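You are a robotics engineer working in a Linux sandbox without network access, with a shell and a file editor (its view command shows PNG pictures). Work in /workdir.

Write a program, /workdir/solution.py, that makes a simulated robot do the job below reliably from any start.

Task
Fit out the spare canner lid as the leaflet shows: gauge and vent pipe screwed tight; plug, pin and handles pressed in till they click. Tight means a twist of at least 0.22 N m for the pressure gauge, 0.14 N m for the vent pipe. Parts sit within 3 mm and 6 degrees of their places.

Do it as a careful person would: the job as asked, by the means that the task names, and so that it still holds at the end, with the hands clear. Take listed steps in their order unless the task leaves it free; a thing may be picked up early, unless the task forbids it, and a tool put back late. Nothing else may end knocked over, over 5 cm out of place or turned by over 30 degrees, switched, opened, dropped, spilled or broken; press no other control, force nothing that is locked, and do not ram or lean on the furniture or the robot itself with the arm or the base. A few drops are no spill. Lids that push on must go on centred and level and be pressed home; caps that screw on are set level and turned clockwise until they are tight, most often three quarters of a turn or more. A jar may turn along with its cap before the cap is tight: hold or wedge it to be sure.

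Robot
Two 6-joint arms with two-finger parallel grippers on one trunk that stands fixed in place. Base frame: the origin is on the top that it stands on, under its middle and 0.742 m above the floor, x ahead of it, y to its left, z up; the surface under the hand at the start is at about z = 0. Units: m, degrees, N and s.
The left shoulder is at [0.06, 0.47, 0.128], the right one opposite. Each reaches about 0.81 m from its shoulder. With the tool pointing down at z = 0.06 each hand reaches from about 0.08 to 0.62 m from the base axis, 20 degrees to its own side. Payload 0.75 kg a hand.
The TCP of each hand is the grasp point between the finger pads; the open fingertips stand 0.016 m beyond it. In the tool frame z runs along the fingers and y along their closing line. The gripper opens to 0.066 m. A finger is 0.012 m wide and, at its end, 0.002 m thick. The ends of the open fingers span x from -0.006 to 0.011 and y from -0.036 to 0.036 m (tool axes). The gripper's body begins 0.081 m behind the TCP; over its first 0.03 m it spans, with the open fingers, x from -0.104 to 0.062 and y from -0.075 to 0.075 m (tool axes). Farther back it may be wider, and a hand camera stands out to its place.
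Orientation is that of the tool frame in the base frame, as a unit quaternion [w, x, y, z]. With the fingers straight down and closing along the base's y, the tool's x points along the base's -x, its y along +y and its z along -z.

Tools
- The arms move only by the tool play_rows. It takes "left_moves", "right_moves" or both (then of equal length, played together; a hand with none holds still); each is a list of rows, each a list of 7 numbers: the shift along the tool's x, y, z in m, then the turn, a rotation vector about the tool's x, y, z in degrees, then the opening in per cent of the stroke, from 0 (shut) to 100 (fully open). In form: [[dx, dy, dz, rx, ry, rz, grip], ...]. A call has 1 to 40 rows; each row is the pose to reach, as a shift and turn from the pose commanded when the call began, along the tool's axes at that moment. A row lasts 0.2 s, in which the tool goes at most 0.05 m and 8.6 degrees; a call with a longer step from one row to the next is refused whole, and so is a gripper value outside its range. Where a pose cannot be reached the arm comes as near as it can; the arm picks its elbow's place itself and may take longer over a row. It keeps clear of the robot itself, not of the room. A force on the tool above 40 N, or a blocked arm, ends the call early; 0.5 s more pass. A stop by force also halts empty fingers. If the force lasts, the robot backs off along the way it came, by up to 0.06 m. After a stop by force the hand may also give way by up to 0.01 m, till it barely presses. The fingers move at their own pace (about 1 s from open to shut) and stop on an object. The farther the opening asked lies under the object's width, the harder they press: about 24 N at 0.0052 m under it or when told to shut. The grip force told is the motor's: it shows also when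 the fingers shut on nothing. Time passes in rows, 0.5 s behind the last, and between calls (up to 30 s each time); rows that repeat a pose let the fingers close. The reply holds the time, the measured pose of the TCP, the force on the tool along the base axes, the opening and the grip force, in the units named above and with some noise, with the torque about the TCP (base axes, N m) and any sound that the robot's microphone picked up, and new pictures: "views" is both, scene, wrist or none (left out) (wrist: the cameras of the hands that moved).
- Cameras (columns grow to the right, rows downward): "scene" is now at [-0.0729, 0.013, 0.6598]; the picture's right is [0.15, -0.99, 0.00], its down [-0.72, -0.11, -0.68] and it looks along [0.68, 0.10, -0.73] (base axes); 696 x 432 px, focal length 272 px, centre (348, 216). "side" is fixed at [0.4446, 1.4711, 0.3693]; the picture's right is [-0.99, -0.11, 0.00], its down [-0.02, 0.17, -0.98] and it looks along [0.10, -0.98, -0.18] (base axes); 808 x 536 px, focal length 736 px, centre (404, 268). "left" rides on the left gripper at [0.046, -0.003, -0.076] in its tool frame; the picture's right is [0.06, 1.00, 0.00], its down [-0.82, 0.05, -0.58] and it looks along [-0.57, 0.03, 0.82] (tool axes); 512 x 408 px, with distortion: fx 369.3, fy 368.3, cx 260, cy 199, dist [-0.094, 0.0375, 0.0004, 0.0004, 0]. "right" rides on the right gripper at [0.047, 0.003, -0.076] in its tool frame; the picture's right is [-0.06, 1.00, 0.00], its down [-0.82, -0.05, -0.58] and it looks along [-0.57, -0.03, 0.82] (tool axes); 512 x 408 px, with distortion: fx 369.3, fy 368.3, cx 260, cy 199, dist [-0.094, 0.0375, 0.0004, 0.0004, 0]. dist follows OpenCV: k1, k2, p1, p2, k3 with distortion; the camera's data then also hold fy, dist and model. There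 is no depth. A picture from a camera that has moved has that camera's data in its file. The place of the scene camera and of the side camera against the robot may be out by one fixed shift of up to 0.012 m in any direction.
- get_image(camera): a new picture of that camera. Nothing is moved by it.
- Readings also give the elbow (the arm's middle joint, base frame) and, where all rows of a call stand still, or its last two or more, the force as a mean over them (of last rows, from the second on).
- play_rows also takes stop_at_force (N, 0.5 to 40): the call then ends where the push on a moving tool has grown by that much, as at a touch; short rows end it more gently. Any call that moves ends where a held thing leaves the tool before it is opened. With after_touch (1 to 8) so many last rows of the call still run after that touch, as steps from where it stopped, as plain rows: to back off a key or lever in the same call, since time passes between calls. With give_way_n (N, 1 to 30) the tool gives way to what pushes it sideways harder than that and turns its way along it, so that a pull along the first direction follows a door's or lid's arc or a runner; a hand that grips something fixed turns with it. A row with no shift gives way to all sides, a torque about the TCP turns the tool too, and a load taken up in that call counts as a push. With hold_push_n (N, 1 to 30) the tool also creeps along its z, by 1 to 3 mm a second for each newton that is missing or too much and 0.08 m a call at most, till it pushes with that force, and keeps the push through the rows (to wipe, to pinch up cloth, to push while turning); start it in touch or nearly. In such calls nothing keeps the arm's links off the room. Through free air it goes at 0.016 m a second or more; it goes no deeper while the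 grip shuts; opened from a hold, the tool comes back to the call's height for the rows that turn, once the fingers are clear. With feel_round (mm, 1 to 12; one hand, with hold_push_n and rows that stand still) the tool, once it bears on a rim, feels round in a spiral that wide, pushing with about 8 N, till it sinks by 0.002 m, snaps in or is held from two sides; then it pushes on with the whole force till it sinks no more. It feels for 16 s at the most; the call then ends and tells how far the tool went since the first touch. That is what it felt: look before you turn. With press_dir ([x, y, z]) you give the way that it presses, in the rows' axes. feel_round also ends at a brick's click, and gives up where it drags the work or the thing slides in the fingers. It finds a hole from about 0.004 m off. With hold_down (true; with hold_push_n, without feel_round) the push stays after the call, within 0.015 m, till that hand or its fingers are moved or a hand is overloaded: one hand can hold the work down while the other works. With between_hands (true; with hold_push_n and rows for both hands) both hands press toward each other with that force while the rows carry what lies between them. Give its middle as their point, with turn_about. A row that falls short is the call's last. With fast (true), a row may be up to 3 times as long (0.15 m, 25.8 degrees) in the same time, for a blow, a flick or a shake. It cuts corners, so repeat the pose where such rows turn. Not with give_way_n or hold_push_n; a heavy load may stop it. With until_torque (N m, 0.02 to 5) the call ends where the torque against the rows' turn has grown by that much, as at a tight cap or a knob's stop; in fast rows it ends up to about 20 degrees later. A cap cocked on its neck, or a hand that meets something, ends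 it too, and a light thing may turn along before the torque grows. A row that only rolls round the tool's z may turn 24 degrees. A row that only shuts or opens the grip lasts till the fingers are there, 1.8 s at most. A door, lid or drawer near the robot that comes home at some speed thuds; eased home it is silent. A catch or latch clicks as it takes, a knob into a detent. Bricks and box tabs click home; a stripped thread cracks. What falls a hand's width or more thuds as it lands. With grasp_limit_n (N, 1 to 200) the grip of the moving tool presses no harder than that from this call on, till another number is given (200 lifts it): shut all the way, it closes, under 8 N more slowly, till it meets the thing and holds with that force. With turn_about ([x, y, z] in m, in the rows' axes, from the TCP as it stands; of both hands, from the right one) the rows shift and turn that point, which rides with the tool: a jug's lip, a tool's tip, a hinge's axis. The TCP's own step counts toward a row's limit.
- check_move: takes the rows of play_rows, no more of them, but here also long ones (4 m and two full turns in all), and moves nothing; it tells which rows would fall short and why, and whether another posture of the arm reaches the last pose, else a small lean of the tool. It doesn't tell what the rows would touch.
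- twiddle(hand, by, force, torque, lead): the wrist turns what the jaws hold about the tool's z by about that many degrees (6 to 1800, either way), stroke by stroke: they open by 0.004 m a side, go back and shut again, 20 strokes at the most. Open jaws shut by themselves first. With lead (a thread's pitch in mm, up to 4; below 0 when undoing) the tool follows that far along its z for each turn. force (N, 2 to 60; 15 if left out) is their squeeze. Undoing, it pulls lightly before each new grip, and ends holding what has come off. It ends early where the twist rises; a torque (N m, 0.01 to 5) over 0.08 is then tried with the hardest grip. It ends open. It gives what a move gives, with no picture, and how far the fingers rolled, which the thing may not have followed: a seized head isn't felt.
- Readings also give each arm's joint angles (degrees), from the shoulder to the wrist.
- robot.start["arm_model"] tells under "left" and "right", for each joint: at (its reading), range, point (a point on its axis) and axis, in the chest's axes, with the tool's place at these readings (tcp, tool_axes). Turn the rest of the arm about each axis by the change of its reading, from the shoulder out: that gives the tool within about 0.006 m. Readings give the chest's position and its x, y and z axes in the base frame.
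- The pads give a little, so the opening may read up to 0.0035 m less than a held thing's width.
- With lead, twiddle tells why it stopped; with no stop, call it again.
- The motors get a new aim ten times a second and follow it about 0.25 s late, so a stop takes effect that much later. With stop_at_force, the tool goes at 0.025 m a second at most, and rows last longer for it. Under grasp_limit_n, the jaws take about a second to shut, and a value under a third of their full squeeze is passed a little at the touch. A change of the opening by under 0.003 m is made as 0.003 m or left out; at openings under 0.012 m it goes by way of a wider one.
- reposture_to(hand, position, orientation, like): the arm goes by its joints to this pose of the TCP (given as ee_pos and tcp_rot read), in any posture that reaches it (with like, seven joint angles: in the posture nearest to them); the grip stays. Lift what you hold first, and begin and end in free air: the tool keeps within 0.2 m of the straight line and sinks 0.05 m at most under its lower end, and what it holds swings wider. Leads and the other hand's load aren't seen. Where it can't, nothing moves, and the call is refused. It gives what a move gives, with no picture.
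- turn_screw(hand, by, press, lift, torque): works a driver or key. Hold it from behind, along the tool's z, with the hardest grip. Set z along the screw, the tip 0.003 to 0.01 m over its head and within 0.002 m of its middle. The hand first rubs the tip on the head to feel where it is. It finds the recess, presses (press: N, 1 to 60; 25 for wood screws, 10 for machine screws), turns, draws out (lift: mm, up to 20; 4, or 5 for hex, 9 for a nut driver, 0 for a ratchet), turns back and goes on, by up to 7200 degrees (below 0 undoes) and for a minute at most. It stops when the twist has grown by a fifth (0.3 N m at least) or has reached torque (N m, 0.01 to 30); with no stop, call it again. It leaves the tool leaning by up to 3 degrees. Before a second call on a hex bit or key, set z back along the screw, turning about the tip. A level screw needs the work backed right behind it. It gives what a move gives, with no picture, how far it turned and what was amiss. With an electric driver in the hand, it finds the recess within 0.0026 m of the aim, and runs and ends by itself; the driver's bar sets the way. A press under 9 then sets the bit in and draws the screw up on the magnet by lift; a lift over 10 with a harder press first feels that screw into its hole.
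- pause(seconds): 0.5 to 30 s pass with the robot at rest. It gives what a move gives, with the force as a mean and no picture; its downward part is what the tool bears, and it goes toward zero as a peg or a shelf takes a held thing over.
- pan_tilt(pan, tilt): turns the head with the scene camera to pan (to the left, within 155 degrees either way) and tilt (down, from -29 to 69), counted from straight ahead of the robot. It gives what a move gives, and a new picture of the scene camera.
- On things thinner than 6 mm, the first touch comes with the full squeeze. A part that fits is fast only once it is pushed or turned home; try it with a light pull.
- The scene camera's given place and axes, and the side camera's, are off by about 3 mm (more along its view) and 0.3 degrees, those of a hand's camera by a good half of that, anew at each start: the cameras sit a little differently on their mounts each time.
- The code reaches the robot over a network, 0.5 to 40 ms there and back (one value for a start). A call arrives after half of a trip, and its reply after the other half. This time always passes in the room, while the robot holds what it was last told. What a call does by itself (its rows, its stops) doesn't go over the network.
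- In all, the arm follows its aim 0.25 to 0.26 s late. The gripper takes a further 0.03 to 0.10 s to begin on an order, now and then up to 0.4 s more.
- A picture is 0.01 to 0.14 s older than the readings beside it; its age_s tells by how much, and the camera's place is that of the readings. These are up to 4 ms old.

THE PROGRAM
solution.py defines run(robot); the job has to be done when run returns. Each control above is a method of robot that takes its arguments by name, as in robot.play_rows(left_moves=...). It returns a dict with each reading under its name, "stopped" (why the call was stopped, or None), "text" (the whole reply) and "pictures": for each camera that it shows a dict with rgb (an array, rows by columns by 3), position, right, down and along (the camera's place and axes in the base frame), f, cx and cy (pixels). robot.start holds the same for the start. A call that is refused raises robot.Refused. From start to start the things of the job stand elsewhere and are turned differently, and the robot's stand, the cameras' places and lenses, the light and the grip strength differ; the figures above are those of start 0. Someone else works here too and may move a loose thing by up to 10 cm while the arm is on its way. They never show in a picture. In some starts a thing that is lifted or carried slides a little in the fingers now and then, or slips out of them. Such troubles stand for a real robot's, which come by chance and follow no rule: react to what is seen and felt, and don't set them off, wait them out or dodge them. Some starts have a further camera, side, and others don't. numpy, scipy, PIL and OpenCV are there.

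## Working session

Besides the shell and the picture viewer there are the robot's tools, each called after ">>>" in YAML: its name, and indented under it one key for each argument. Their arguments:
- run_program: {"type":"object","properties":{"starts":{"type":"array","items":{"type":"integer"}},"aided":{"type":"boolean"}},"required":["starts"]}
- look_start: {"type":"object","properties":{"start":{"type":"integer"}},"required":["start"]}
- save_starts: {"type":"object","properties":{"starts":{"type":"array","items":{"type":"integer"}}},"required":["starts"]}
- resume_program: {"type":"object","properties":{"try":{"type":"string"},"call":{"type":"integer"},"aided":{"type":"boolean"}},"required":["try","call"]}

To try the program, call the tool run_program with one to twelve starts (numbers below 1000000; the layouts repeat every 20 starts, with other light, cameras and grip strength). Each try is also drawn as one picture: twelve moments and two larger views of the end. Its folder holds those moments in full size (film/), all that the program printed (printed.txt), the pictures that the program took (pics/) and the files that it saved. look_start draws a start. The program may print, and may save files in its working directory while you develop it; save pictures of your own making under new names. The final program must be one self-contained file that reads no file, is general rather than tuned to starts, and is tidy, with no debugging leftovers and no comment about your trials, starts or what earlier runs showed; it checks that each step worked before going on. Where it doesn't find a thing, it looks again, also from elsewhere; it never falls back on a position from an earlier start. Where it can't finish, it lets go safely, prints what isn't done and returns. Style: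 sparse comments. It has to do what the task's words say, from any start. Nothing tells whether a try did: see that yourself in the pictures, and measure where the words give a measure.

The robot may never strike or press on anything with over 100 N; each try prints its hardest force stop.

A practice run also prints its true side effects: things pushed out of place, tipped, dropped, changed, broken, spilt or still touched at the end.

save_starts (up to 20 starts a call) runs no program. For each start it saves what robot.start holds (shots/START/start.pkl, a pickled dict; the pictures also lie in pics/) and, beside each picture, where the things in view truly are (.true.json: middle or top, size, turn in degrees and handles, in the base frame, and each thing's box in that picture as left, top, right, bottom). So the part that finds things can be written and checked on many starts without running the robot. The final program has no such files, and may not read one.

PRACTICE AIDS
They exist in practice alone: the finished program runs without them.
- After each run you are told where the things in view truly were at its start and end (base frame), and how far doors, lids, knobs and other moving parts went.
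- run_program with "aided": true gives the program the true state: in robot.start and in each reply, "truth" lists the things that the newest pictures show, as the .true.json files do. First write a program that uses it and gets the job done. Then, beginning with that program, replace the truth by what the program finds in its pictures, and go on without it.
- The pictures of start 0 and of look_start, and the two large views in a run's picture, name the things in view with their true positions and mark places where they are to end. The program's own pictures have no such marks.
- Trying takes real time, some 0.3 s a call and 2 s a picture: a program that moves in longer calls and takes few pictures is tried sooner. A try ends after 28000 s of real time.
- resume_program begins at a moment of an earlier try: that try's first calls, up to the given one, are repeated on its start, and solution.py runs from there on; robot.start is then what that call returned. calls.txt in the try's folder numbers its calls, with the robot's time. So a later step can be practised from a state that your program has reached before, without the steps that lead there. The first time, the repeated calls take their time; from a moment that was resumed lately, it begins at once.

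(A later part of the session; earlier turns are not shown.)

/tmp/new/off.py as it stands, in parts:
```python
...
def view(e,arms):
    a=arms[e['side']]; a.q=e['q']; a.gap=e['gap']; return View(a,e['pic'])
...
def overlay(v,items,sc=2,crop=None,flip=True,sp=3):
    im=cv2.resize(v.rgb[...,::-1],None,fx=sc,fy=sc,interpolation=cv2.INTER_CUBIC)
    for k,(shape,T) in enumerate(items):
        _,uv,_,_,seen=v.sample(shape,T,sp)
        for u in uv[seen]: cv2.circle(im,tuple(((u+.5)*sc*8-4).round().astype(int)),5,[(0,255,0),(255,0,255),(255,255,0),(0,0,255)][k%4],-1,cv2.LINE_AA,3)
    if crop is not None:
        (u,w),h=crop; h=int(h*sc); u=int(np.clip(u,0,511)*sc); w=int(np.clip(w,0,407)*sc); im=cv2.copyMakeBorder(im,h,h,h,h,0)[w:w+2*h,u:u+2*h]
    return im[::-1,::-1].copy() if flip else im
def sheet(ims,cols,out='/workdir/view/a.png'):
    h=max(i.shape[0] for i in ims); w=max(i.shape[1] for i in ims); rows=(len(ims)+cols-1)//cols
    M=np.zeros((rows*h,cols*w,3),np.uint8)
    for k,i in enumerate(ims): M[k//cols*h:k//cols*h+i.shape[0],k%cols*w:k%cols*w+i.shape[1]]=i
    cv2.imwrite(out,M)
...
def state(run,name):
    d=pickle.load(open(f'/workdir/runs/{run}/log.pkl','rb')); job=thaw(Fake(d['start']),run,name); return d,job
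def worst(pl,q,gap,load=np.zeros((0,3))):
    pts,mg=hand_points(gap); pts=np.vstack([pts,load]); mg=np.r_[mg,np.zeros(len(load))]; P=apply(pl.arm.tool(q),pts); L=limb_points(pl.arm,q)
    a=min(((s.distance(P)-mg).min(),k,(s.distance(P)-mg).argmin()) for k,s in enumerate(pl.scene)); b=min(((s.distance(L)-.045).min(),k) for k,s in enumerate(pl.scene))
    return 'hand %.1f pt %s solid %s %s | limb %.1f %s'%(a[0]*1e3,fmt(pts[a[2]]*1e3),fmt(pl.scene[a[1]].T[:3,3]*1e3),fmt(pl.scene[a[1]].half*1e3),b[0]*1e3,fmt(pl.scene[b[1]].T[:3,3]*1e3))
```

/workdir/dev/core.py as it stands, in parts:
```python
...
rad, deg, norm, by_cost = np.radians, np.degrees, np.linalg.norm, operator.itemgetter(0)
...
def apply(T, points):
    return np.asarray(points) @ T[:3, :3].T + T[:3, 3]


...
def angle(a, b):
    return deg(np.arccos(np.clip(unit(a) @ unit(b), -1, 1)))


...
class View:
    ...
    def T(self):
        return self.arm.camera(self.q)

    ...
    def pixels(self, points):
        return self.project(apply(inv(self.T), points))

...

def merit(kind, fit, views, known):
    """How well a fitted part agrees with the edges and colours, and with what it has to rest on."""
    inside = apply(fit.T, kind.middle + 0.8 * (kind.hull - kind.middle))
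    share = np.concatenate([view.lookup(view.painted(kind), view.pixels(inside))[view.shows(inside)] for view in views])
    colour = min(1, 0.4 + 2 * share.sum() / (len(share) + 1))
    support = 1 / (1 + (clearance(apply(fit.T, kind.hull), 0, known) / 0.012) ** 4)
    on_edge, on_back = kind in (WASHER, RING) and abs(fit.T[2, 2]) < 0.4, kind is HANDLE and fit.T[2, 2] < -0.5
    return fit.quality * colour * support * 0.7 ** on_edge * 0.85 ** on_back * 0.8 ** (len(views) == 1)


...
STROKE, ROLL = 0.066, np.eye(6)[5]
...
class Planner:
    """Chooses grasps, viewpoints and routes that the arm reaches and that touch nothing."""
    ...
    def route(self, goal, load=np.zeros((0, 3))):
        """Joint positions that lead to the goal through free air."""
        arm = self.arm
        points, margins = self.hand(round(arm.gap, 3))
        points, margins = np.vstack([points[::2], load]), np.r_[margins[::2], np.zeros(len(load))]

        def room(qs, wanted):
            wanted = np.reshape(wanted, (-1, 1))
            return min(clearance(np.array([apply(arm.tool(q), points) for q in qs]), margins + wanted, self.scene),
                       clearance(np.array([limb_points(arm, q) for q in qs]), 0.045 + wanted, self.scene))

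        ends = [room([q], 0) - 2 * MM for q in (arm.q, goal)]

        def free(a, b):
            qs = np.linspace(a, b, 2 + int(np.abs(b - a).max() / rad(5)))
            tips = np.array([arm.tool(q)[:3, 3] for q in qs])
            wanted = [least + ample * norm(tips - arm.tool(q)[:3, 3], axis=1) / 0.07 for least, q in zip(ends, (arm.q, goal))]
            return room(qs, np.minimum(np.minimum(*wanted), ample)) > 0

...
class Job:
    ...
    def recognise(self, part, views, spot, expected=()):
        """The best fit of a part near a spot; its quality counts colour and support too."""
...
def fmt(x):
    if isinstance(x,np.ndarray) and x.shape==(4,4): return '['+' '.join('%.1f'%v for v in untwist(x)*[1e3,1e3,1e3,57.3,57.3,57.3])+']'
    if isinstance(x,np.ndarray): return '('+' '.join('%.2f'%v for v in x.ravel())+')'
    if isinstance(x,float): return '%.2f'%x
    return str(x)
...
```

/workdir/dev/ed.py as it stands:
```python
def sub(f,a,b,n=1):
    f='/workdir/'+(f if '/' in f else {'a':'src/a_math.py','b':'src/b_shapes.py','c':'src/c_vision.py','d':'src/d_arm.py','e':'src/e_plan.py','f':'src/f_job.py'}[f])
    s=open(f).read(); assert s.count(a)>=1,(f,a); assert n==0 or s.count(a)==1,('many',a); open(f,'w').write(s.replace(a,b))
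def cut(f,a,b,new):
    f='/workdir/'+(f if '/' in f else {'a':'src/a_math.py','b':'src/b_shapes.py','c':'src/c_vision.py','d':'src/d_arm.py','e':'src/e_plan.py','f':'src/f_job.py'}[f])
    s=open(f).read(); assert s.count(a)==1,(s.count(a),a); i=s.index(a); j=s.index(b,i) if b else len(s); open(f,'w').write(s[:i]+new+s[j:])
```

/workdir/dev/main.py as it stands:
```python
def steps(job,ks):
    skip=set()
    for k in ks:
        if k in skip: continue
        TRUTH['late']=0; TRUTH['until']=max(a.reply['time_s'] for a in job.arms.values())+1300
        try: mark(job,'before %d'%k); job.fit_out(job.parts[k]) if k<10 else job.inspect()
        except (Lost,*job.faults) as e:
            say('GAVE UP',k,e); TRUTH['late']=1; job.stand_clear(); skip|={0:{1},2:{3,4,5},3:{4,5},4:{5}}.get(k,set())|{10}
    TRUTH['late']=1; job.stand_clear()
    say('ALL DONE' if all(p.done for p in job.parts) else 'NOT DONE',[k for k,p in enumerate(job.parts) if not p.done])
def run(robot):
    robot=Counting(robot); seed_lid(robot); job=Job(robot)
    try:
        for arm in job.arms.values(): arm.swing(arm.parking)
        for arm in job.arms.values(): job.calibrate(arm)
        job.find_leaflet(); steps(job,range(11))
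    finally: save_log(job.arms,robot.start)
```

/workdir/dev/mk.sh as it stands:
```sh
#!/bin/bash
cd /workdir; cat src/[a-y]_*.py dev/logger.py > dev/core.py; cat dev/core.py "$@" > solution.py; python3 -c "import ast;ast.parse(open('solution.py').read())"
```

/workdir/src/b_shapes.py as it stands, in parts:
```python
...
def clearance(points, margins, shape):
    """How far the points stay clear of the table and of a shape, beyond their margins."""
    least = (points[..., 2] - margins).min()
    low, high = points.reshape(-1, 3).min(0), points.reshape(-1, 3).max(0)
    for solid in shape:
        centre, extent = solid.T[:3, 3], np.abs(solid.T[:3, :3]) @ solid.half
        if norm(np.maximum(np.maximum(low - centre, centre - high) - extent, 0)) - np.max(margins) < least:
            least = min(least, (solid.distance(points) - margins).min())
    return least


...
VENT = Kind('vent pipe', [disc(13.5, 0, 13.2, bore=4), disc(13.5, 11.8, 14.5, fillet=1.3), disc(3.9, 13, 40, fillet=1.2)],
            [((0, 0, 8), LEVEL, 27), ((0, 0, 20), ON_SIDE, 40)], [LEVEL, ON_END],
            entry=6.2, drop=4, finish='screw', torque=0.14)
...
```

```bash
cd /workdir; for s in 123:washer 124:ring 129:ring 126:pin 124:vent; do f=runs/046_start${s%:*}/log.txt; n=$(grep -n "${s#*:}.* no way" $f | head -1 | cut -d: -f1); echo "== $s"; sed -n "$((n-8)),$((n))p" $f | grep -v suspect | cut -c1-170; done; for s in 120 127; do f=runs/046_start$s/log.txt; n=$(grep -n "arm was blocked" $f | head -1 | cut -d: -f1); echo "== $s"; sed -n "$((n-8)),$((n+6))p" $f | grep -v suspect | cut -c1-220; done
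```

```text
== 123:washer
95|352|291 sight pin (0.80) (-19.37 -394.06 7.72)
95|373|291 sight handle (0.79) (-119.43 -262.84 21.57)
95|382|291 sight gauge (0.75) (156.41 -334.94 22.44)
101|412|320 examine washer 3 (0.94) (33.83 -35.89 54.35) true-est (0.17 -0.11 -0.35) tilt 0/0.1 yaw -19.0
108|445|320 plan washer inf None direct
114|475|344 plan washer inf None direct
114|475|344 TROUBLE washer no way to grasp it
== 124:ring
776|2616|1947 sight ring (0.81 0.54) (52.53 151.39 15.67)
776|2620|1947 sight handle (0.72) (-115.80 284.26 22.51)
782|2649|1971 examine ring 3 (0.79) (52.56 151.40 16.89) true-est (0.44 -0.40 -0.89) tilt 0/0.4 yaw -95.0
782|2658|1971 plan ring inf None direct
783|2677|1993 plan ring inf None direct
783|2677|1993 TROUBLE ring no way to grasp it
== 129:ring
1281|2674|1963 sight ring (0.82 0.40) (-60.57 144.59 15.61)
1281|2681|1963 sight handle (0.77) (-67.30 259.21 22.01)
1287|2719|1993 examine ring 3 (0.75) (-61.00 144.69 15.81) true-est (-0.00 0.31 0.19) tilt 180/0.2 yaw -123.0
1287|2736|1993 plan ring inf None direct
1289|2759|2016 plan ring inf None direct
1289|2759|2016 TROUBLE ring no way to grasp it
== 126:pin
1011|3071|2337 TROUBLE pin injected
1036|3128|2408 sight pin (0.73) (-69.79 -125.76 20.19)
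1036|3135|2408 sight handle (0.83) (-55.83 -376.27 18.33)
1042|3153|2430 examine pin 3 (0.86) (-76.85 -126.39 20.22) true-est (0.85 0.39 -1.22) tilt 90/90.6 yaw 96.0
1047|3164|2430 plan pin inf None direct
1074|3178|2442 plan pin inf None direct
1074|3178|2442 TROUBLE pin no way to grasp it
== 124:vent
290|1031|769 sight vent pipe (0.70 0.65 0.63) (-0.48 -7.03 47.22)
296|1076|818 examine vent pipe 3 (0.58) (3.22 -3.92 42.19) true-est (-3.22 75.92 36.81) tilt 0/161.4 yaw 145.0
296|1085|818 plan vent pipe inf None direct
297|1101|830 plan vent pipe inf None direct
297|1101|830 TROUBLE vent pipe no way to grasp it
== 120
1009|2232|1609 sight ring (0.78) (24.70 320.26 23.49)
1009|2242|1609 sight ring (0.84) (67.99 156.22 16.12)
1009|2248|1609 sight handle (0.86) (-47.39 245.56 21.50)
1010|2260|1625   STOPPED stopped in row 18 (left hand): the arm was blocked (hand on something outside); the commanded pose is now the measured one
1010|2260|1625 TROUBLE ring stopped in row 18 (left hand): the arm was blocked (hand on something outside); the commanded pose is now the measured one
1018|2282|1643 examine ring 3 (0.78) (67.67 156.04 16.53) true-est (0.33 -0.04 -0.53) tilt 180/0.3 yaw -47.0
1018|2287|1643 plan ring 1.29 (0, 0, 2.5, 0) direct
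1021|2299|1658 pre 0.77 300 0.78 [0.5 0.1 0.1 1.0 -0.6 0.0] [0.2 0.0 0.1 0.2 -0.2 0.0]
1024|2303|1663 at [-0.1 -0.6 0.3 0.0 -0.0 0.3]
1025|2306|1664 grip [-0.2 -0.8 1.0 0.1 0.1 0.5] 43.20 45.00 23.80
== 127
765|2274|1753 sight ring (0.72) (25.86 322.23 19.73)
765|2283|1753 sight ring (0.83 0.39) (52.44 159.32 16.14)
765|2287|1753 sight handle (0.87) (-171.61 313.49 17.47)
766|2302|1772   STOPPED stopped in row 18 (left hand): the arm was blocked (hand on something outside); the commanded pose is now the measured one
766|2302|1772 TROUBLE ring stopped in row 18 (left hand): the arm was blocked (hand on something outside); the commanded pose is now the measured one
774|2326|1788 examine ring 3 (0.80) (52.79 159.00 15.94) true-est (0.21 -0.00 0.06) tilt 180/0.2 yaw 72.0
774|2331|1788 plan ring 1.35 (0, 0, 2.5, 0) direct
778|2351|1810 pre 0.74 300 0.77 [0.3 0.0 0.2 0.3 -1.3 0.0] [0.2 0.0 0.0 0.1 -0.4 0.0]
780|2354|1814 at [0.2 0.1 -0.2 0.1 -0.1 -0.5]
781|2358|1815 grip [0.5 0.4 0.4 0.1 -0.0 -0.5] 42.80 45.00 29.50
```

```bash
cd /workdir; cat > dev/pr.py <<'E'
import sys,glob,re
for pat in sys.argv[1:]:
  for f in sorted(glob.glob(f'/workdir/runs/{pat}*/log.txt')):
    k=None; out={6:'',7:'',8:'',9:''}; last=None; snap=False
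    for l in open(f):
        w=l.replace('[',' ').replace(']',' ').replace(')',' ').split()
        if 'MARK' in l: k=int(w[-1])
        if k in out:
            if w[1]=='push': last='%.0f(%s,%s)'%(float(w[-1]),w[3],w[4])
            elif 'SOUND' in l and 'snap' in l: snap=True
            if w[1]=='push' and snap: out[k]+=' '+last+'!'; snap=False; last=None
            if 'does not click' in l: out[k]+=' '+last+'X'
    print(f.split('/')[3][9:].ljust(4),'|'.join(out[k].ljust(16) for k in out))
E
python3 dev/pr.py 046; python3 dev/tq.py 046 | cut -c1-150; for s in 123:pin 127:plug; do f=runs/046_start${s%:*}/log.txt; n=$(grep -n "does not click" $f | head -1 | cut -d: -f1); echo "== $s"; sed -n "$((n-16)),$((n+14))p" $f | grep -v suspect | cut -c1-150; done
```

```text
120   17(-0.4,0.2)!  | 16(-0.1,-0.4)! | 21(0.4,-0.0)!  | 22(-1.4,0.9)!  
121   15(-0.8,-0.2)! | 16(0.2,-0.4)!  | 20(-0.5,0.4)!  | 17(-0.5,-0.7)! 
123   21(-0.3,0.5)!  | 32(1.5,0.4)X 21(0.4,-0.7)!| 20(-0.7,0.0)!  | 19(-0.4,0.1)!  
124   17(0.1,0.4)!   | 18(0.9,-0.5)!  | 21(0.0,-0.0)!  | 21(0.4,-1.0)!  
126   12(0.1,0.9)!   |                | 23(0.4,-0.3)!  | 20(-0.6,-0.8)! 
127   38(-1.4,-0.1)X 22(-1.0,-0.6)!| 19(-0.2,0.9)!  | 21(0.0,-0.1)!  | 20(-0.6,0.2)!  
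129   22(1.6,-1.1)!  | 22(0.2,-1.3)!  | 17(-0.9,0.8)!  | 22(0.1,0.4)!   
131   14(-0.4,-0.7)! | 15(-0.1,-0.3)! | 22(0.3,-0.8)!  | 22(-0.3,0.8)!  
start120 g free 0.06..0.16  W 925:.10 [.29,.53, ]1086:.53
start120 v free 0.03..0.14  W 1058:.10 [.45, ]1085:.45
start121 g free 0.09..0.13  W 1097:.13 [.32,.50, ]1144:.50
start121 v free 0.06..0.14  W 965:.08 [.33, ]1051:.33
start123 g free 0.00..0.00 
start123 v free 0.07..0.12  W 1006:.07 [.33, ]1119:.33
start124 g free 0.05..0.11  W 920:.07 [.19,.49, ]1085:.49
start124 v free 0.06..0.13  W 1056:.13 [.22,.43, ]1086:.43
start126 g free 0.08..0.14  W 927:.14 [.29,.48, ]1102:.48
start126 v free 0.03..0.12  W 1036:.05 [.37, ]1085:.37
start127 g free 0.07..0.14  W 924:.11 [.20,.50, ]1101:.50
start127 v free 0.06..0.13  W 1032:.12 [.24,.32, ]1093:.32
start129 g free 0.05..0.12  W 919:.09 [.12,.42,.67, ]1089:.67
start129 v free 0.05..0.13  W 1056:.13 [.25,.32, ]1081:.32
start131 g free 0.11..0.13  W 923:.12 [.10,.43,.70, ]1089:.70
start131 v free 0.04..0.13  W 1057:.04 [.30,.33, ]1077:.33
== 123:pin
1120|3306|2398   to 0.60 [0.1 0.7 1.6 0.0 0.1 -0.1]
1121|3308|2399   to -3.00 [0.3 0.4 -0.5 0.0 0.1 -0.1]
1131|3324|2420 lid (0.66) 402 [-2.4 2.0 0.0 0.0 0.0 1.3] true (-3 2) 1
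1131|3324|2420 examine pin 3 (0.84) (-74.13 -0.26 66.54) true-est (0.13 0.26 7.46) tilt 180/0.7 yaw 139.0
1131|3324|2420 off [0.1 -0.7 -0.4 -0.8 -0.4 -129.9] 0.69
1142|3340|2435   over [0.3 0.0 -1.5 0.2 0.1 -0.1] (0.40 5.50 -0.90) 7.40
1143|3341|2436   touch [0.2 -0.0 -1.1 0.1 -0.3 -0.1] (0.60 5.30 0.60) 7.40
1144|3343|2438   push 4 [0.5 0.3 -0.9 -0.0 -0.3 -0.1] (-0.50 3.90 3.20)
1145|3345|2439   push 8 [0.7 0.2 -0.7 -0.0 -0.3 -0.1] (1.20 6.10 6.30)
1146|3347|2440   push 12 [0.7 0.2 -0.6 -0.0 -0.4 -0.1] (0.70 7.10 11.20)
1147|3349|2441   push 16 [0.8 0.2 -0.6 -0.0 -0.4 -0.1] (1.20 6.10 12.60)
1148|3351|2442   push 20 [0.9 0.2 -0.6 -0.0 -0.6 -0.1] (0.20 2.20 16.20)
1149|3353|2443   push 24 [1.3 0.3 -0.3 -0.0 -0.4 -0.1] (0.70 2.20 20.40)
1150|3355|2444   push 28 [1.3 0.3 -0.3 -0.0 -0.4 -0.1] (0.20 2.00 24.10)
1151|3357|2445   push 32 [1.4 0.4 -0.3 -0.0 -0.4 -0.1] (-0.40 3.20 25.80)
1152|3359|2447   push 36 [1.5 0.4 -0.3 -0.0 -0.3 -0.1] (1.90 5.00 32.50)
1154|3362|2450 TROUBLE pin it does not click
1163|3383|2477 lid (0.72) 509 [-2.4 1.5 0.0 0.0 0.0 1.2] true (-3 2) 1
1163|3385|2477 examine pin 3 (0.08 0.18) (-76.31 -0.93 50.00) 
1186|3455|2558 sight washer (0.69 0.63) (31.61 -33.55 55.40)
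1186|3458|2558 sight pin (0.88) (-148.90 -147.88 19.86)
== 127:plug
996|2934|2291 grip [-1.1 -1.1 0.1 0.3 -0.1 -0.1] 20.40 22.00 30.10
999|2938|2294 held 0.88 57 [-0.4 0.0 0.1 -0.0 0.5 0.0] 20.40 true-est (-0.43 -0.03 6.15) tilt 180/0.5 yaw -87.0
1001|2942|2298 held 0.90 56 [-0.1 -0.0 -0.0 0.0 -0.7 0.0] 20.40 true-est (0.29 -0.40 6.34) tilt 179/1.1 yaw -63.0
1001|2943|2298 aside 0.63 159 (0.24 -0.20 0.00)
1007|2949|2304   settled [0.2 0.4 10.2 0.1 -0.1 -0.3]
1014|2955|2311   settled [-0.3 0.2 7.3 -0.1 0.0 0.0]
1015|2956|2312   to 4.13 [0.9 -0.4 5.3 -0.1 -0.2 0.2]
1016|2957|2313   to 0.57 [1.0 -0.4 1.7 0.0 -0.2 0.3]
1017|2959|2314   to -3.00 [1.1 -0.3 -1.0 0.0 -0.2 0.3]
1027|2976|2334 lid (0.72) 480 [-0.4 -0.3 -0.0 -0.0 0.0 0.1] true (0 0) 0
1027|2977|2334 examine plug 3 (0.84) (0.07 -73.24 63.70) true-est (-0.07 0.24 7.30) tilt 180/0.6 yaw -63.0
1027|2977|2334 off [0.3 -1.0 -0.2 -0.7 -0.4 -122.5] 0.62
1038|2998|2349   over [-1.1 0.2 -7.3 0.5 -1.0 -0.2] (-4.00 -3.60 23.80) 7.20
1039|3004|2351   touch [-1.3 0.1 -7.2 0.0 -0.9 0.1] (-5.40 -5.20 26.90) 7.20
1040|3006|2352   push 4 [-1.4 0.0 -7.2 -0.0 -0.8 0.2] (-5.20 -6.60 28.20)
1041|3010|2353   push 8 [-1.4 -0.1 -7.2 -0.4 -0.8 0.3] (-2.00 -0.90 37.50)
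1043|3016|2356 TROUBLE plug it does not click
1052|3034|2376 lid (0.63) 493 [-0.2 -0.3 -0.0 -0.0 0.0 0.2] true (0 0) 0
1052|3039|2376 examine plug 3 (0.29 0.87) (-3.20 -77.52 71.04) true-est (0.20 0.52 -0.04) tilt 180/179.0 yaw -64.0
1052|3039|2376 off [-3.4 -5.1 26.1 177.7 -27.8 1.5] 179.03
1052|3111|2376 plan plug 8.89 (0, 150, 4, 0) set down [-79.5 -200.0 22.7 0.0 90.0 0.0]
1056|3139|2420 pre 0.85 142 0.88 [0.0 -0.3 0.1 -0.5 -0.4 -0.0] [0.0 -0.1 0.1 -0.4 -0.2 -0.0]
1058|3141|2423 at [-0.3 0.1 0.1 -0.1 0.0 0.4]
1059|3144|2424 grip [0.9 0.7 0.1 -0.1 0.3 0.8] 20.30 22.00 30.40
1062|3149|2428 held 0.75 121 [-1.0 0.0 -0.0 0.0 -1.6 0.0] 20.30 true-est (-0.29 0.56 -1.14) tilt 180/178.0 yaw -63.0
1064|3159|2438 held 0.76 121 [0.2 0.1 -0.0 0.1 2.8 0.0] 20.30 true-est (0.51 0.38 -0.87) tilt 92/93.1 yaw 88.0
1065|3161|2439   settled [0.1 9.7 0.5 0.2 0.2 0.0]
1066|3162|2440   to 7.28 [-0.7 7.1 0.0 -0.2 -0.4 -0.1]
1067|3163|2441   to 4.35 [-1.9 3.3 0.0 -0.2 -0.4 -0.6]
1068|3164|2442   to 1.43 [-2.0 0.6 -0.4 -0.3 -0.5 -0.6]
1078|3186|2466 examine plug 3 (0.92) (-68.43 -203.39 23.04) true-est (0.43 0.39 -0.04) tilt 95/95.7 yaw 84.0
```

```bash
cd /workdir/dev; cat > s4.py <<'E'
from off import *
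for run,call,name in (('046_start120',1010,'before 4'),('046_start127',766,'before 4')):
    d,job=state(run,name); arm=job.arms['left']
    for t in d['trace']:
        if call-1<=t['call']<=call+2:
            print(t['call'],t['side'],'a0',fmt(deg(t['a0'])),'a1',fmt(deg(t['a1'])),'q',fmt(deg(t['q'])),fmt(t['tool']),t['F'],t['n'])
            if t['call']==call:
                pl=Planner(job,arm); print('   at stop',worst(pl,t['q'],STROKE)); print('   at goal',worst(pl,t['a1'],STROKE)); print('   leaflet',fmt(job.leaflet[0].T),job.leaflet[0].half, 'base',fmt(arm.base))
E
python3 s4.py; grep -A1 -B1 "^1010\b" ../runs/046_start120/calls.txt | cut -c1-300; ls ../runs/046_start120 ../runs/046_start120/film; grep leaflet ../runs/046_start12[07]/log.txt
```

```text
1009 left a0 (-73.94 31.68 46.52 -15.94 114.33 -45.56) a1 (-73.94 31.68 46.52 -15.94 114.33 -45.56) q (-73.83 32.90 46.74 -15.72 114.59 -46.04) [-199.7 27.5 217.3 -41.0 -153.2 -8.7] [-2.8  7.5 -3.3] 1
1010 left a0 (-73.94 31.74 46.52 -15.94 114.33 -45.56) a1 (-39.27 43.79 49.27 -7.98 107.90 -17.41) q (-47.82 41.71 48.72 -12.37 109.35 -16.54) [7.6 99.5 129.6 -41.0 -149.6 -1.3] [ 4.1 -4.7  2.6] 14
   at stop hand -2.3 pt (-3.30 -33.00 10.00) solid (-1.52 71.58 117.32) (10.70 10.70 7.05) | limb 108.2 (-1.52 71.58 117.32)
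   at goal hand 48.3 pt (-105.00 25.00 -85.00) solid (331.31 204.74 97.88) (80.00 218.00 155.00) | limb 121.8 (331.31 204.74 97.88)
   leaflet [331.3 204.7 97.9 0.3 29.7 -0.8] [0.08  0.218 0.155] base [-279.2 475.2 129.3 -0.1 0.0 0.3]
1011 left a0 (-47.75 40.08 48.73 -12.65 109.14 -16.44) a1 (-47.75 40.08 48.73 -12.65 109.14 -16.44) q (-47.83 41.68 48.76 -12.37 109.33 -16.55) [7.5 99.5 129.6 -41.0 -149.6 -1.3] [ 3.3 -5.5  2.8] 3
1012 left a0 (-47.75 40.08 48.73 -12.65 109.14 -16.44) a1 (-46.69 48.11 27.46 -14.05 122.50 -19.38) q (-47.11 48.82 28.51 -13.18 122.35 -19.16) [23.0 95.0 165.9 -40.9 -149.8 -1.9] [-7.8  7.6 -3.1] 8
765 left a0 (-72.65 17.62 69.30 -21.55 100.59 -73.40) a1 (-72.65 17.62 69.30 -21.55 100.59 -73.40) q (-72.38 17.80 70.63 -20.88 100.30 -72.91) [-231.2 48.4 219.1 0.1 -158.3 0.0] [-0.8  6.6 -2.6] 1
766 left a0 (-72.65 17.62 69.30 -21.55 100.59 -73.40) a1 (-36.32 39.56 56.50 -15.10 105.29 -35.63) q (-43.80 37.50 56.78 -19.06 107.29 -34.06) [-1.7 108.6 129.9 -13.7 -152.6 3.5] [-3.5  4.2 -1.3] 14
   at stop hand -2.0 pt (-3.30 -33.00 10.00) solid (-0.52 71.40 116.89) (10.70 10.70 7.05) | limb 109.5 (-0.52 71.40 116.89)
   at goal hand 47.7 pt (-1.10 -35.00 16.00) solid (-0.56 -0.05 32.90) (106.00 106.00 19.90) | limb 129.3 (326.18 232.78 97.69)
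   leaflet [326.2 232.8 97.7 0.0 29.8 0.2] [0.08  0.218 0.155] base [-292.8 475.5 128.9 -0.1 0.1 -0.1]
767 left a0 (-43.83 36.45 56.07 -19.41 107.62 -34.16) a1 (-43.83 36.45 56.07 -19.41 107.62 -34.16) q (-43.80 37.50 56.78 -19.06 107.29 -34.06) [-1.7 108.6 129.9 -13.7 -152.6 3.5] [-1.2  1.5  0.3] 3
768 left a0 (-43.83 36.45 56.07 -19.41 107.62 -34.16) a1 (-42.28 41.01 41.62 -20.29 117.61 -36.67) q (-42.69 41.21 43.28 -19.81 116.72 -36.38) [14.7 107.5 165.5 -13.7 -152.7 3.6] [-7.8  6.5 -2.6] 8
1009 1609.0 s play_rows
1010 1625.4 s play_rows
1011 1626.5 s play_rows
../runs/046_start120:
calls.txt
film
film.png
log.pkl
log.txt
pics
printed.txt
solution.py

../runs/046_start120/film:
00_0s.png
01_56s.png
02_113s.png
03_223s.png
04_389s.png
05_658s.png
06_1047s.png
07_1294s.png
08_1592s.png
09_1960s.png
10_2435s.png
11_2991s.png
../runs/046_start120/log.txt:34|101|106 leaflet 0.77 1062 (187.93 -3.08 2.72)
../runs/046_start127/log.txt:34|102|106 leaflet 0.85 1005 (186.57 22.43 2.51)
```

```bash
cd /workdir; PYTHONPATH=dev python3 - <<'E'
from ed import *
sub('e','np.vstack([points[::2], load]), np.r_[margins[::2], np.zeros(len(load))]','np.vstack([points, load]), np.r_[margins, np.zeros(len(load))]')
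sub('e','qs = np.linspace(a, b, 2 + int(np.abs(b - a).max() / rad(5)))','qs = np.linspace(a, b, 2 + int(np.abs((b - a) * [1, 1, 1, 0.6, 0.6, 0.3]).max() / rad(2.5)))')
E
dev/mk.sh dev/main.py; for s in 123:pin 127:plug; do f=runs/046_start${s%:*}/log.txt; n=$(grep -n "${s#*:} injected" $f | head -1 | cut -d: -f1); echo "== $s"; sed -n "$((n)),$((n+32))p" $f | grep "${s#*:}" | cut -c1-150; done
```

```text
== 123:pin
1071|3150|2266 TROUBLE pin injected
1091|3209|2319   suspect pin (-3.34 -67.73 60.66) 1 0.54 (-11.19 -50.99 65.30)
1091|3211|2319   suspect pin (-74.62 0.22 66.91) 2 0.19 (-75.34 -0.34 55.67)
1091|3213|2319   suspect pin (-11.00 -49.00 60.66) 1 0.60 (-10.88 -46.25 53.51)
1091|3214|2319   suspect pin (-11.00 -77.00 60.66) 1 0.13 (-3.42 -71.80 83.68)
1091|3215|2319   suspect pin (-11.00 -21.00 60.66) 1 0.19 (-5.83 -9.33 66.77)
1091|3220|2319   suspect pin (33.00 -313.00 20.00) 3 0.20 (27.39 -308.84 21.88)
1091|3221|2319   suspect pin (-39.00 -53.00 60.66) 1 0.12 (-19.59 -54.62 57.38)
1091|3221|2319 sight pin (0.60 0.54) (-10.88 -46.25 53.51)
1097|3261|2357 examine pin 3 (0.88) (-10.98 -50.94 57.89) true-est (-0.02 -0.06 7.11) tilt 180/0.8 yaw -174.0
1097|3274|2357 plan pin 0.38 (0, 0, 6, 0) direct
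== 127:plug
956|2771|2161 TROUBLE plug injected
979|2823|2225   suspect plug (0.85 -73.49 60.67) 2 0.27 (0.40 -71.53 55.25)
979|2827|2225   suspect plug (-35.00 -41.00 60.66) 1 0.66 (-37.23 -37.17 53.48)
979|2829|2225   suspect plug (-7.00 -41.00 60.66) 1 0.12 (-9.97 -30.13 59.83)
979|2830|2225   suspect plug (-31.00 -13.00 60.66) 1 0.00 (-41.05 -30.58 43.08)
979|2836|2225   suspect plug (-19.00 7.00 60.65) 1 0.00 (-26.69 19.81 45.28)
979|2838|2225   suspect plug (-31.00 -69.00 60.66) 2 0.52 (-30.02 -49.93 75.14)
979|2839|2225   suspect plug (-47.00 -13.00 60.66) 1 0.00 (-41.90 -28.30 42.81)
979|2839|2225 sight plug (0.66 0.52) (-37.23 -37.17 53.48)
985|2917|2272 examine plug 3 (0.89) (-33.98 -40.58 54.63) true-est (-0.02 0.58 7.37) tilt 180/0.3 yaw -87.0
985|2920|2272 plan plug 0.64 (0, 0, 4, 0) direct
```

```bash
cd /workdir; PYTHONPATH=dev python3 - <<'E'
from ed import *
sub('c','''    support = 1 / (1 + (clearance(apply(fit.T, kind.hull), 0, known) / 0.012) ** 4)
''','''    afloat = clearance(apply(fit.T, kind.hull), 0, known)
    support = 1 / (1 + (afloat / 0.012) ** 4 + (sunk(kind, fit.T, known) / 0.006) ** 4)
''')
sub('c','''def merit(kind''','''def sunk(kind, T, known):
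    """How deep a part at T would be in the table, the board or the lid."""
    return max(0, -clearance(apply(T, kind.hull), 0, [solid for solid in known if solid.half[0] > 0.1]))


def merit(kind''')
E
dev/mk.sh dev/main.py; cat dev/rp.py; cd dev; cat > s5.py <<'E'
from off import *
for run,name,k,call in (('046_start123','before 7',7,1097),('046_start127','before 6',6,985),('046_start124','before 2',2,296)):
    d,job=state(run,name); log=d['log']; ws=[e for e in log if e['tag']=='round' and e['call']<=call][-3:]; views=[view(w,job.arms) for w in ws]
    f=job.recognise(job.parts[k],views,ws[0]['point']); print(run,f.quality,fmt(f.T),angle(f.T[:3,2],Z))
    if k==2: sheet([overlay(v,[(VENT.shape,f.T)],2,(v.pixels(ws[0]['point']),110)) for v in views],3)
E
python3 s5.py
```

```text
from p1 import *
def may(a,q):
    ASK[0]+=1; P=apply(a.tool(q),hand_points(STROKE)[0]); return all(s.distance(P).min()>m*MM for s,m in zip(stand_solids(a),(28,25,7,10,10)))
Arm.may_go=may
def displaced(job,p,rng):
    known=job.known(p)+job.leaflet; T0=p.T
    for _ in range(200):
        a=rng.uniform(0,7); v=rng.uniform(.02,.1)*np.array([np.cos(a),np.sin(a),0]); c=apply(T0,p.kind.middle)
        T=shift(c+v)@spin(Z,rng.uniform(-30,30))@shift(-c)@T0
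        H=apply(T,p.kind.hull); on=BOARD[0].distance(H*[1,1,0]+Z*.006)<0
        if on.any() and not on.all(): continue
        T=shift(Z*(.012*on.all()-H[:,2].min()))@T
        if clearance(apply(T,p.kind.hull)+Z*.0035,0,[s for s in known if s not in BOARD])>.003: return T
if __name__=='__main__':
  rng=np.random.default_rng(int(sys.argv[1])); t00=time.time()
  while time.time()-t00<float(sys.argv[2]):
    run=runs[rng.integers(len(runs))]; k=int(rng.choice([0,1,1,2,2,3,4,5,6,7,7,8,9])); n=int(run[9:])
    d,job,p,*_=setup(n,k); leaf(job,d); T=displaced(job,p,rng); t0=time.time()
    if T is None: continue
    p.T=tidy(p.kind,T); line=chain(job,p)
    print(n,k,p.kind.name[:4],fmt(apply(T,p.kind.middle)*1e3),line,'%.0fs'%(time.time()-t0),flush=True)
    if any(w in line for w in ('NONE','LOOP','R1','R2')): pickle.dump((n,k,T,line),open('/tmp/bad_%d_%d_%d.pkl'%(n,k,rng.integers(1000)),'wb'))
046_start123 0.8651931233831406 [-11.1 -51.1 45.3 -0.9 -0.4 -131.7] 0.8054954033659032
046_start127 0.8720600449803265 [-33.9 -40.6 45.1 -0.2 -0.3 -53.4] 0.3284726399405904
046_start124 0.5193511548985414 [-2.0 -0.8 61.9 -174.9 -20.2 -26.4] 162.8148895172948
```

View /workdir/view/a.png

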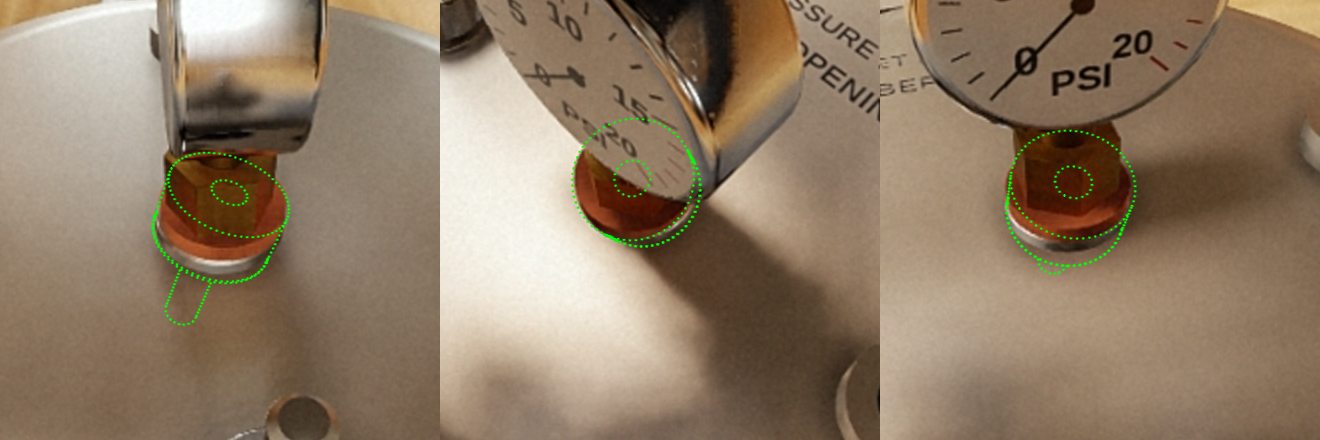

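```bash
cd /workdir; PYTHONPATH=dev python3 - <<'E'
from ed import *
sub('b','- np.max(margins) < least:','- np.max(margins) <= max(least, 0):')
E
dev/mk.sh dev/main.py; cd dev; python3 s5.py; cat p1.py
```

```text
046_start123 0.8632650157032142 [-11.0 -50.9 77.8 70.3 -165.6 0.1] 179.82295491448716
046_start127 0.29668540828171164 [-25.5 -36.9 50.3 9.1 -47.5 20.4] 48.13183719441107
046_start124 0.007343730521690001 [3.8 -4.3 43.3 -9.0 -22.5 -43.0] 23.695587638620772
from off import *
import core
from d2 import runs
from p2 import setup
msg=[]; core.say=lambda *a: msg.append(a)
ASK=[0]; _m=Arm.may_go
def may(a,q):
    ASK[0]+=1; P=apply(a.tool(q),hand_points(STROKE)[0]); return min(s.distance(P).min() for s in stand_solids(a)[:3])>.026 and min(s.distance(P).min() for s in stand_solids(a)[3:])>.01
Arm.may_go=may
def leaf(job,d):
    lf=[t for e in d['log'] if e.get('truth') for t in e['truth'] if 'leaf' in t['name']][0]; lid=np.array([t['centre'] for t in d['start']['truth'] if t['name']=='spare canner lid'][0])
    job.leaflet=placed(behind_leaflet(6,8),shift((np.array(lf['centre'])-lid)*[1,1,0])@spin(Z,lf['yaw']%180-90)@shift((-.2865,-.22,0)))
def chain(job,p):
    a=job.arms[p.side]; line=''; p.turned_right=True; n0=ASK[0]
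    for step in range(4):
        a.q=a.parking; seats=job.seats(p); g,places=Planner(job,a,p).plan(seats)
        if g is None: line+=' NONE'; break
        c,place=Planner(job,a,p).best_place(places or seats,g); a.gap=g.opening
        r1=Planner(job,a).route(a.joints(p.T@g.T@shift(-Z*.045))); a.q=a.joints(shift(Z*.035)@p.T@g.T); a.gap=g.width
        r2=Planner(job,a,p).route(a.joints(shift(Z*(p.kind.entry+.02))@place@g.T),apply(inv(g.T),p.kind.hull[::3]))
        line+=' %.1f:%d,%d%s%s%s'%(msg[-1][2],*g.key[:2],'' if not places else 'U' if place[2,2]>.9 else 'L','' if r1 else 'R1','' if r2 else 'R2'); p.T=tidy(p.kind,place); a.q=a.parking
        if not places: break
    else: line+=' LOOP'
    return line+(' a%d'%(ASK[0]-n0) if ASK[0]-n0>20 else '')
if __name__=='__main__':
  for run in runs[int(sys.argv[1])::2]:
    t0=time.time(); d,job,*_=setup(int(run[9:]),0); leaf(job,d); line=run[9:]
    for p in job.parts:
        line+=' |'+p.kind.name[:2]+chain(job,p)
        p.T=job.seat(p)@spin(Z,-90*(p.kind is GAUGE)); p.done=True
    print(line,'%.0fs'%(time.time()-t0),flush=True)
```

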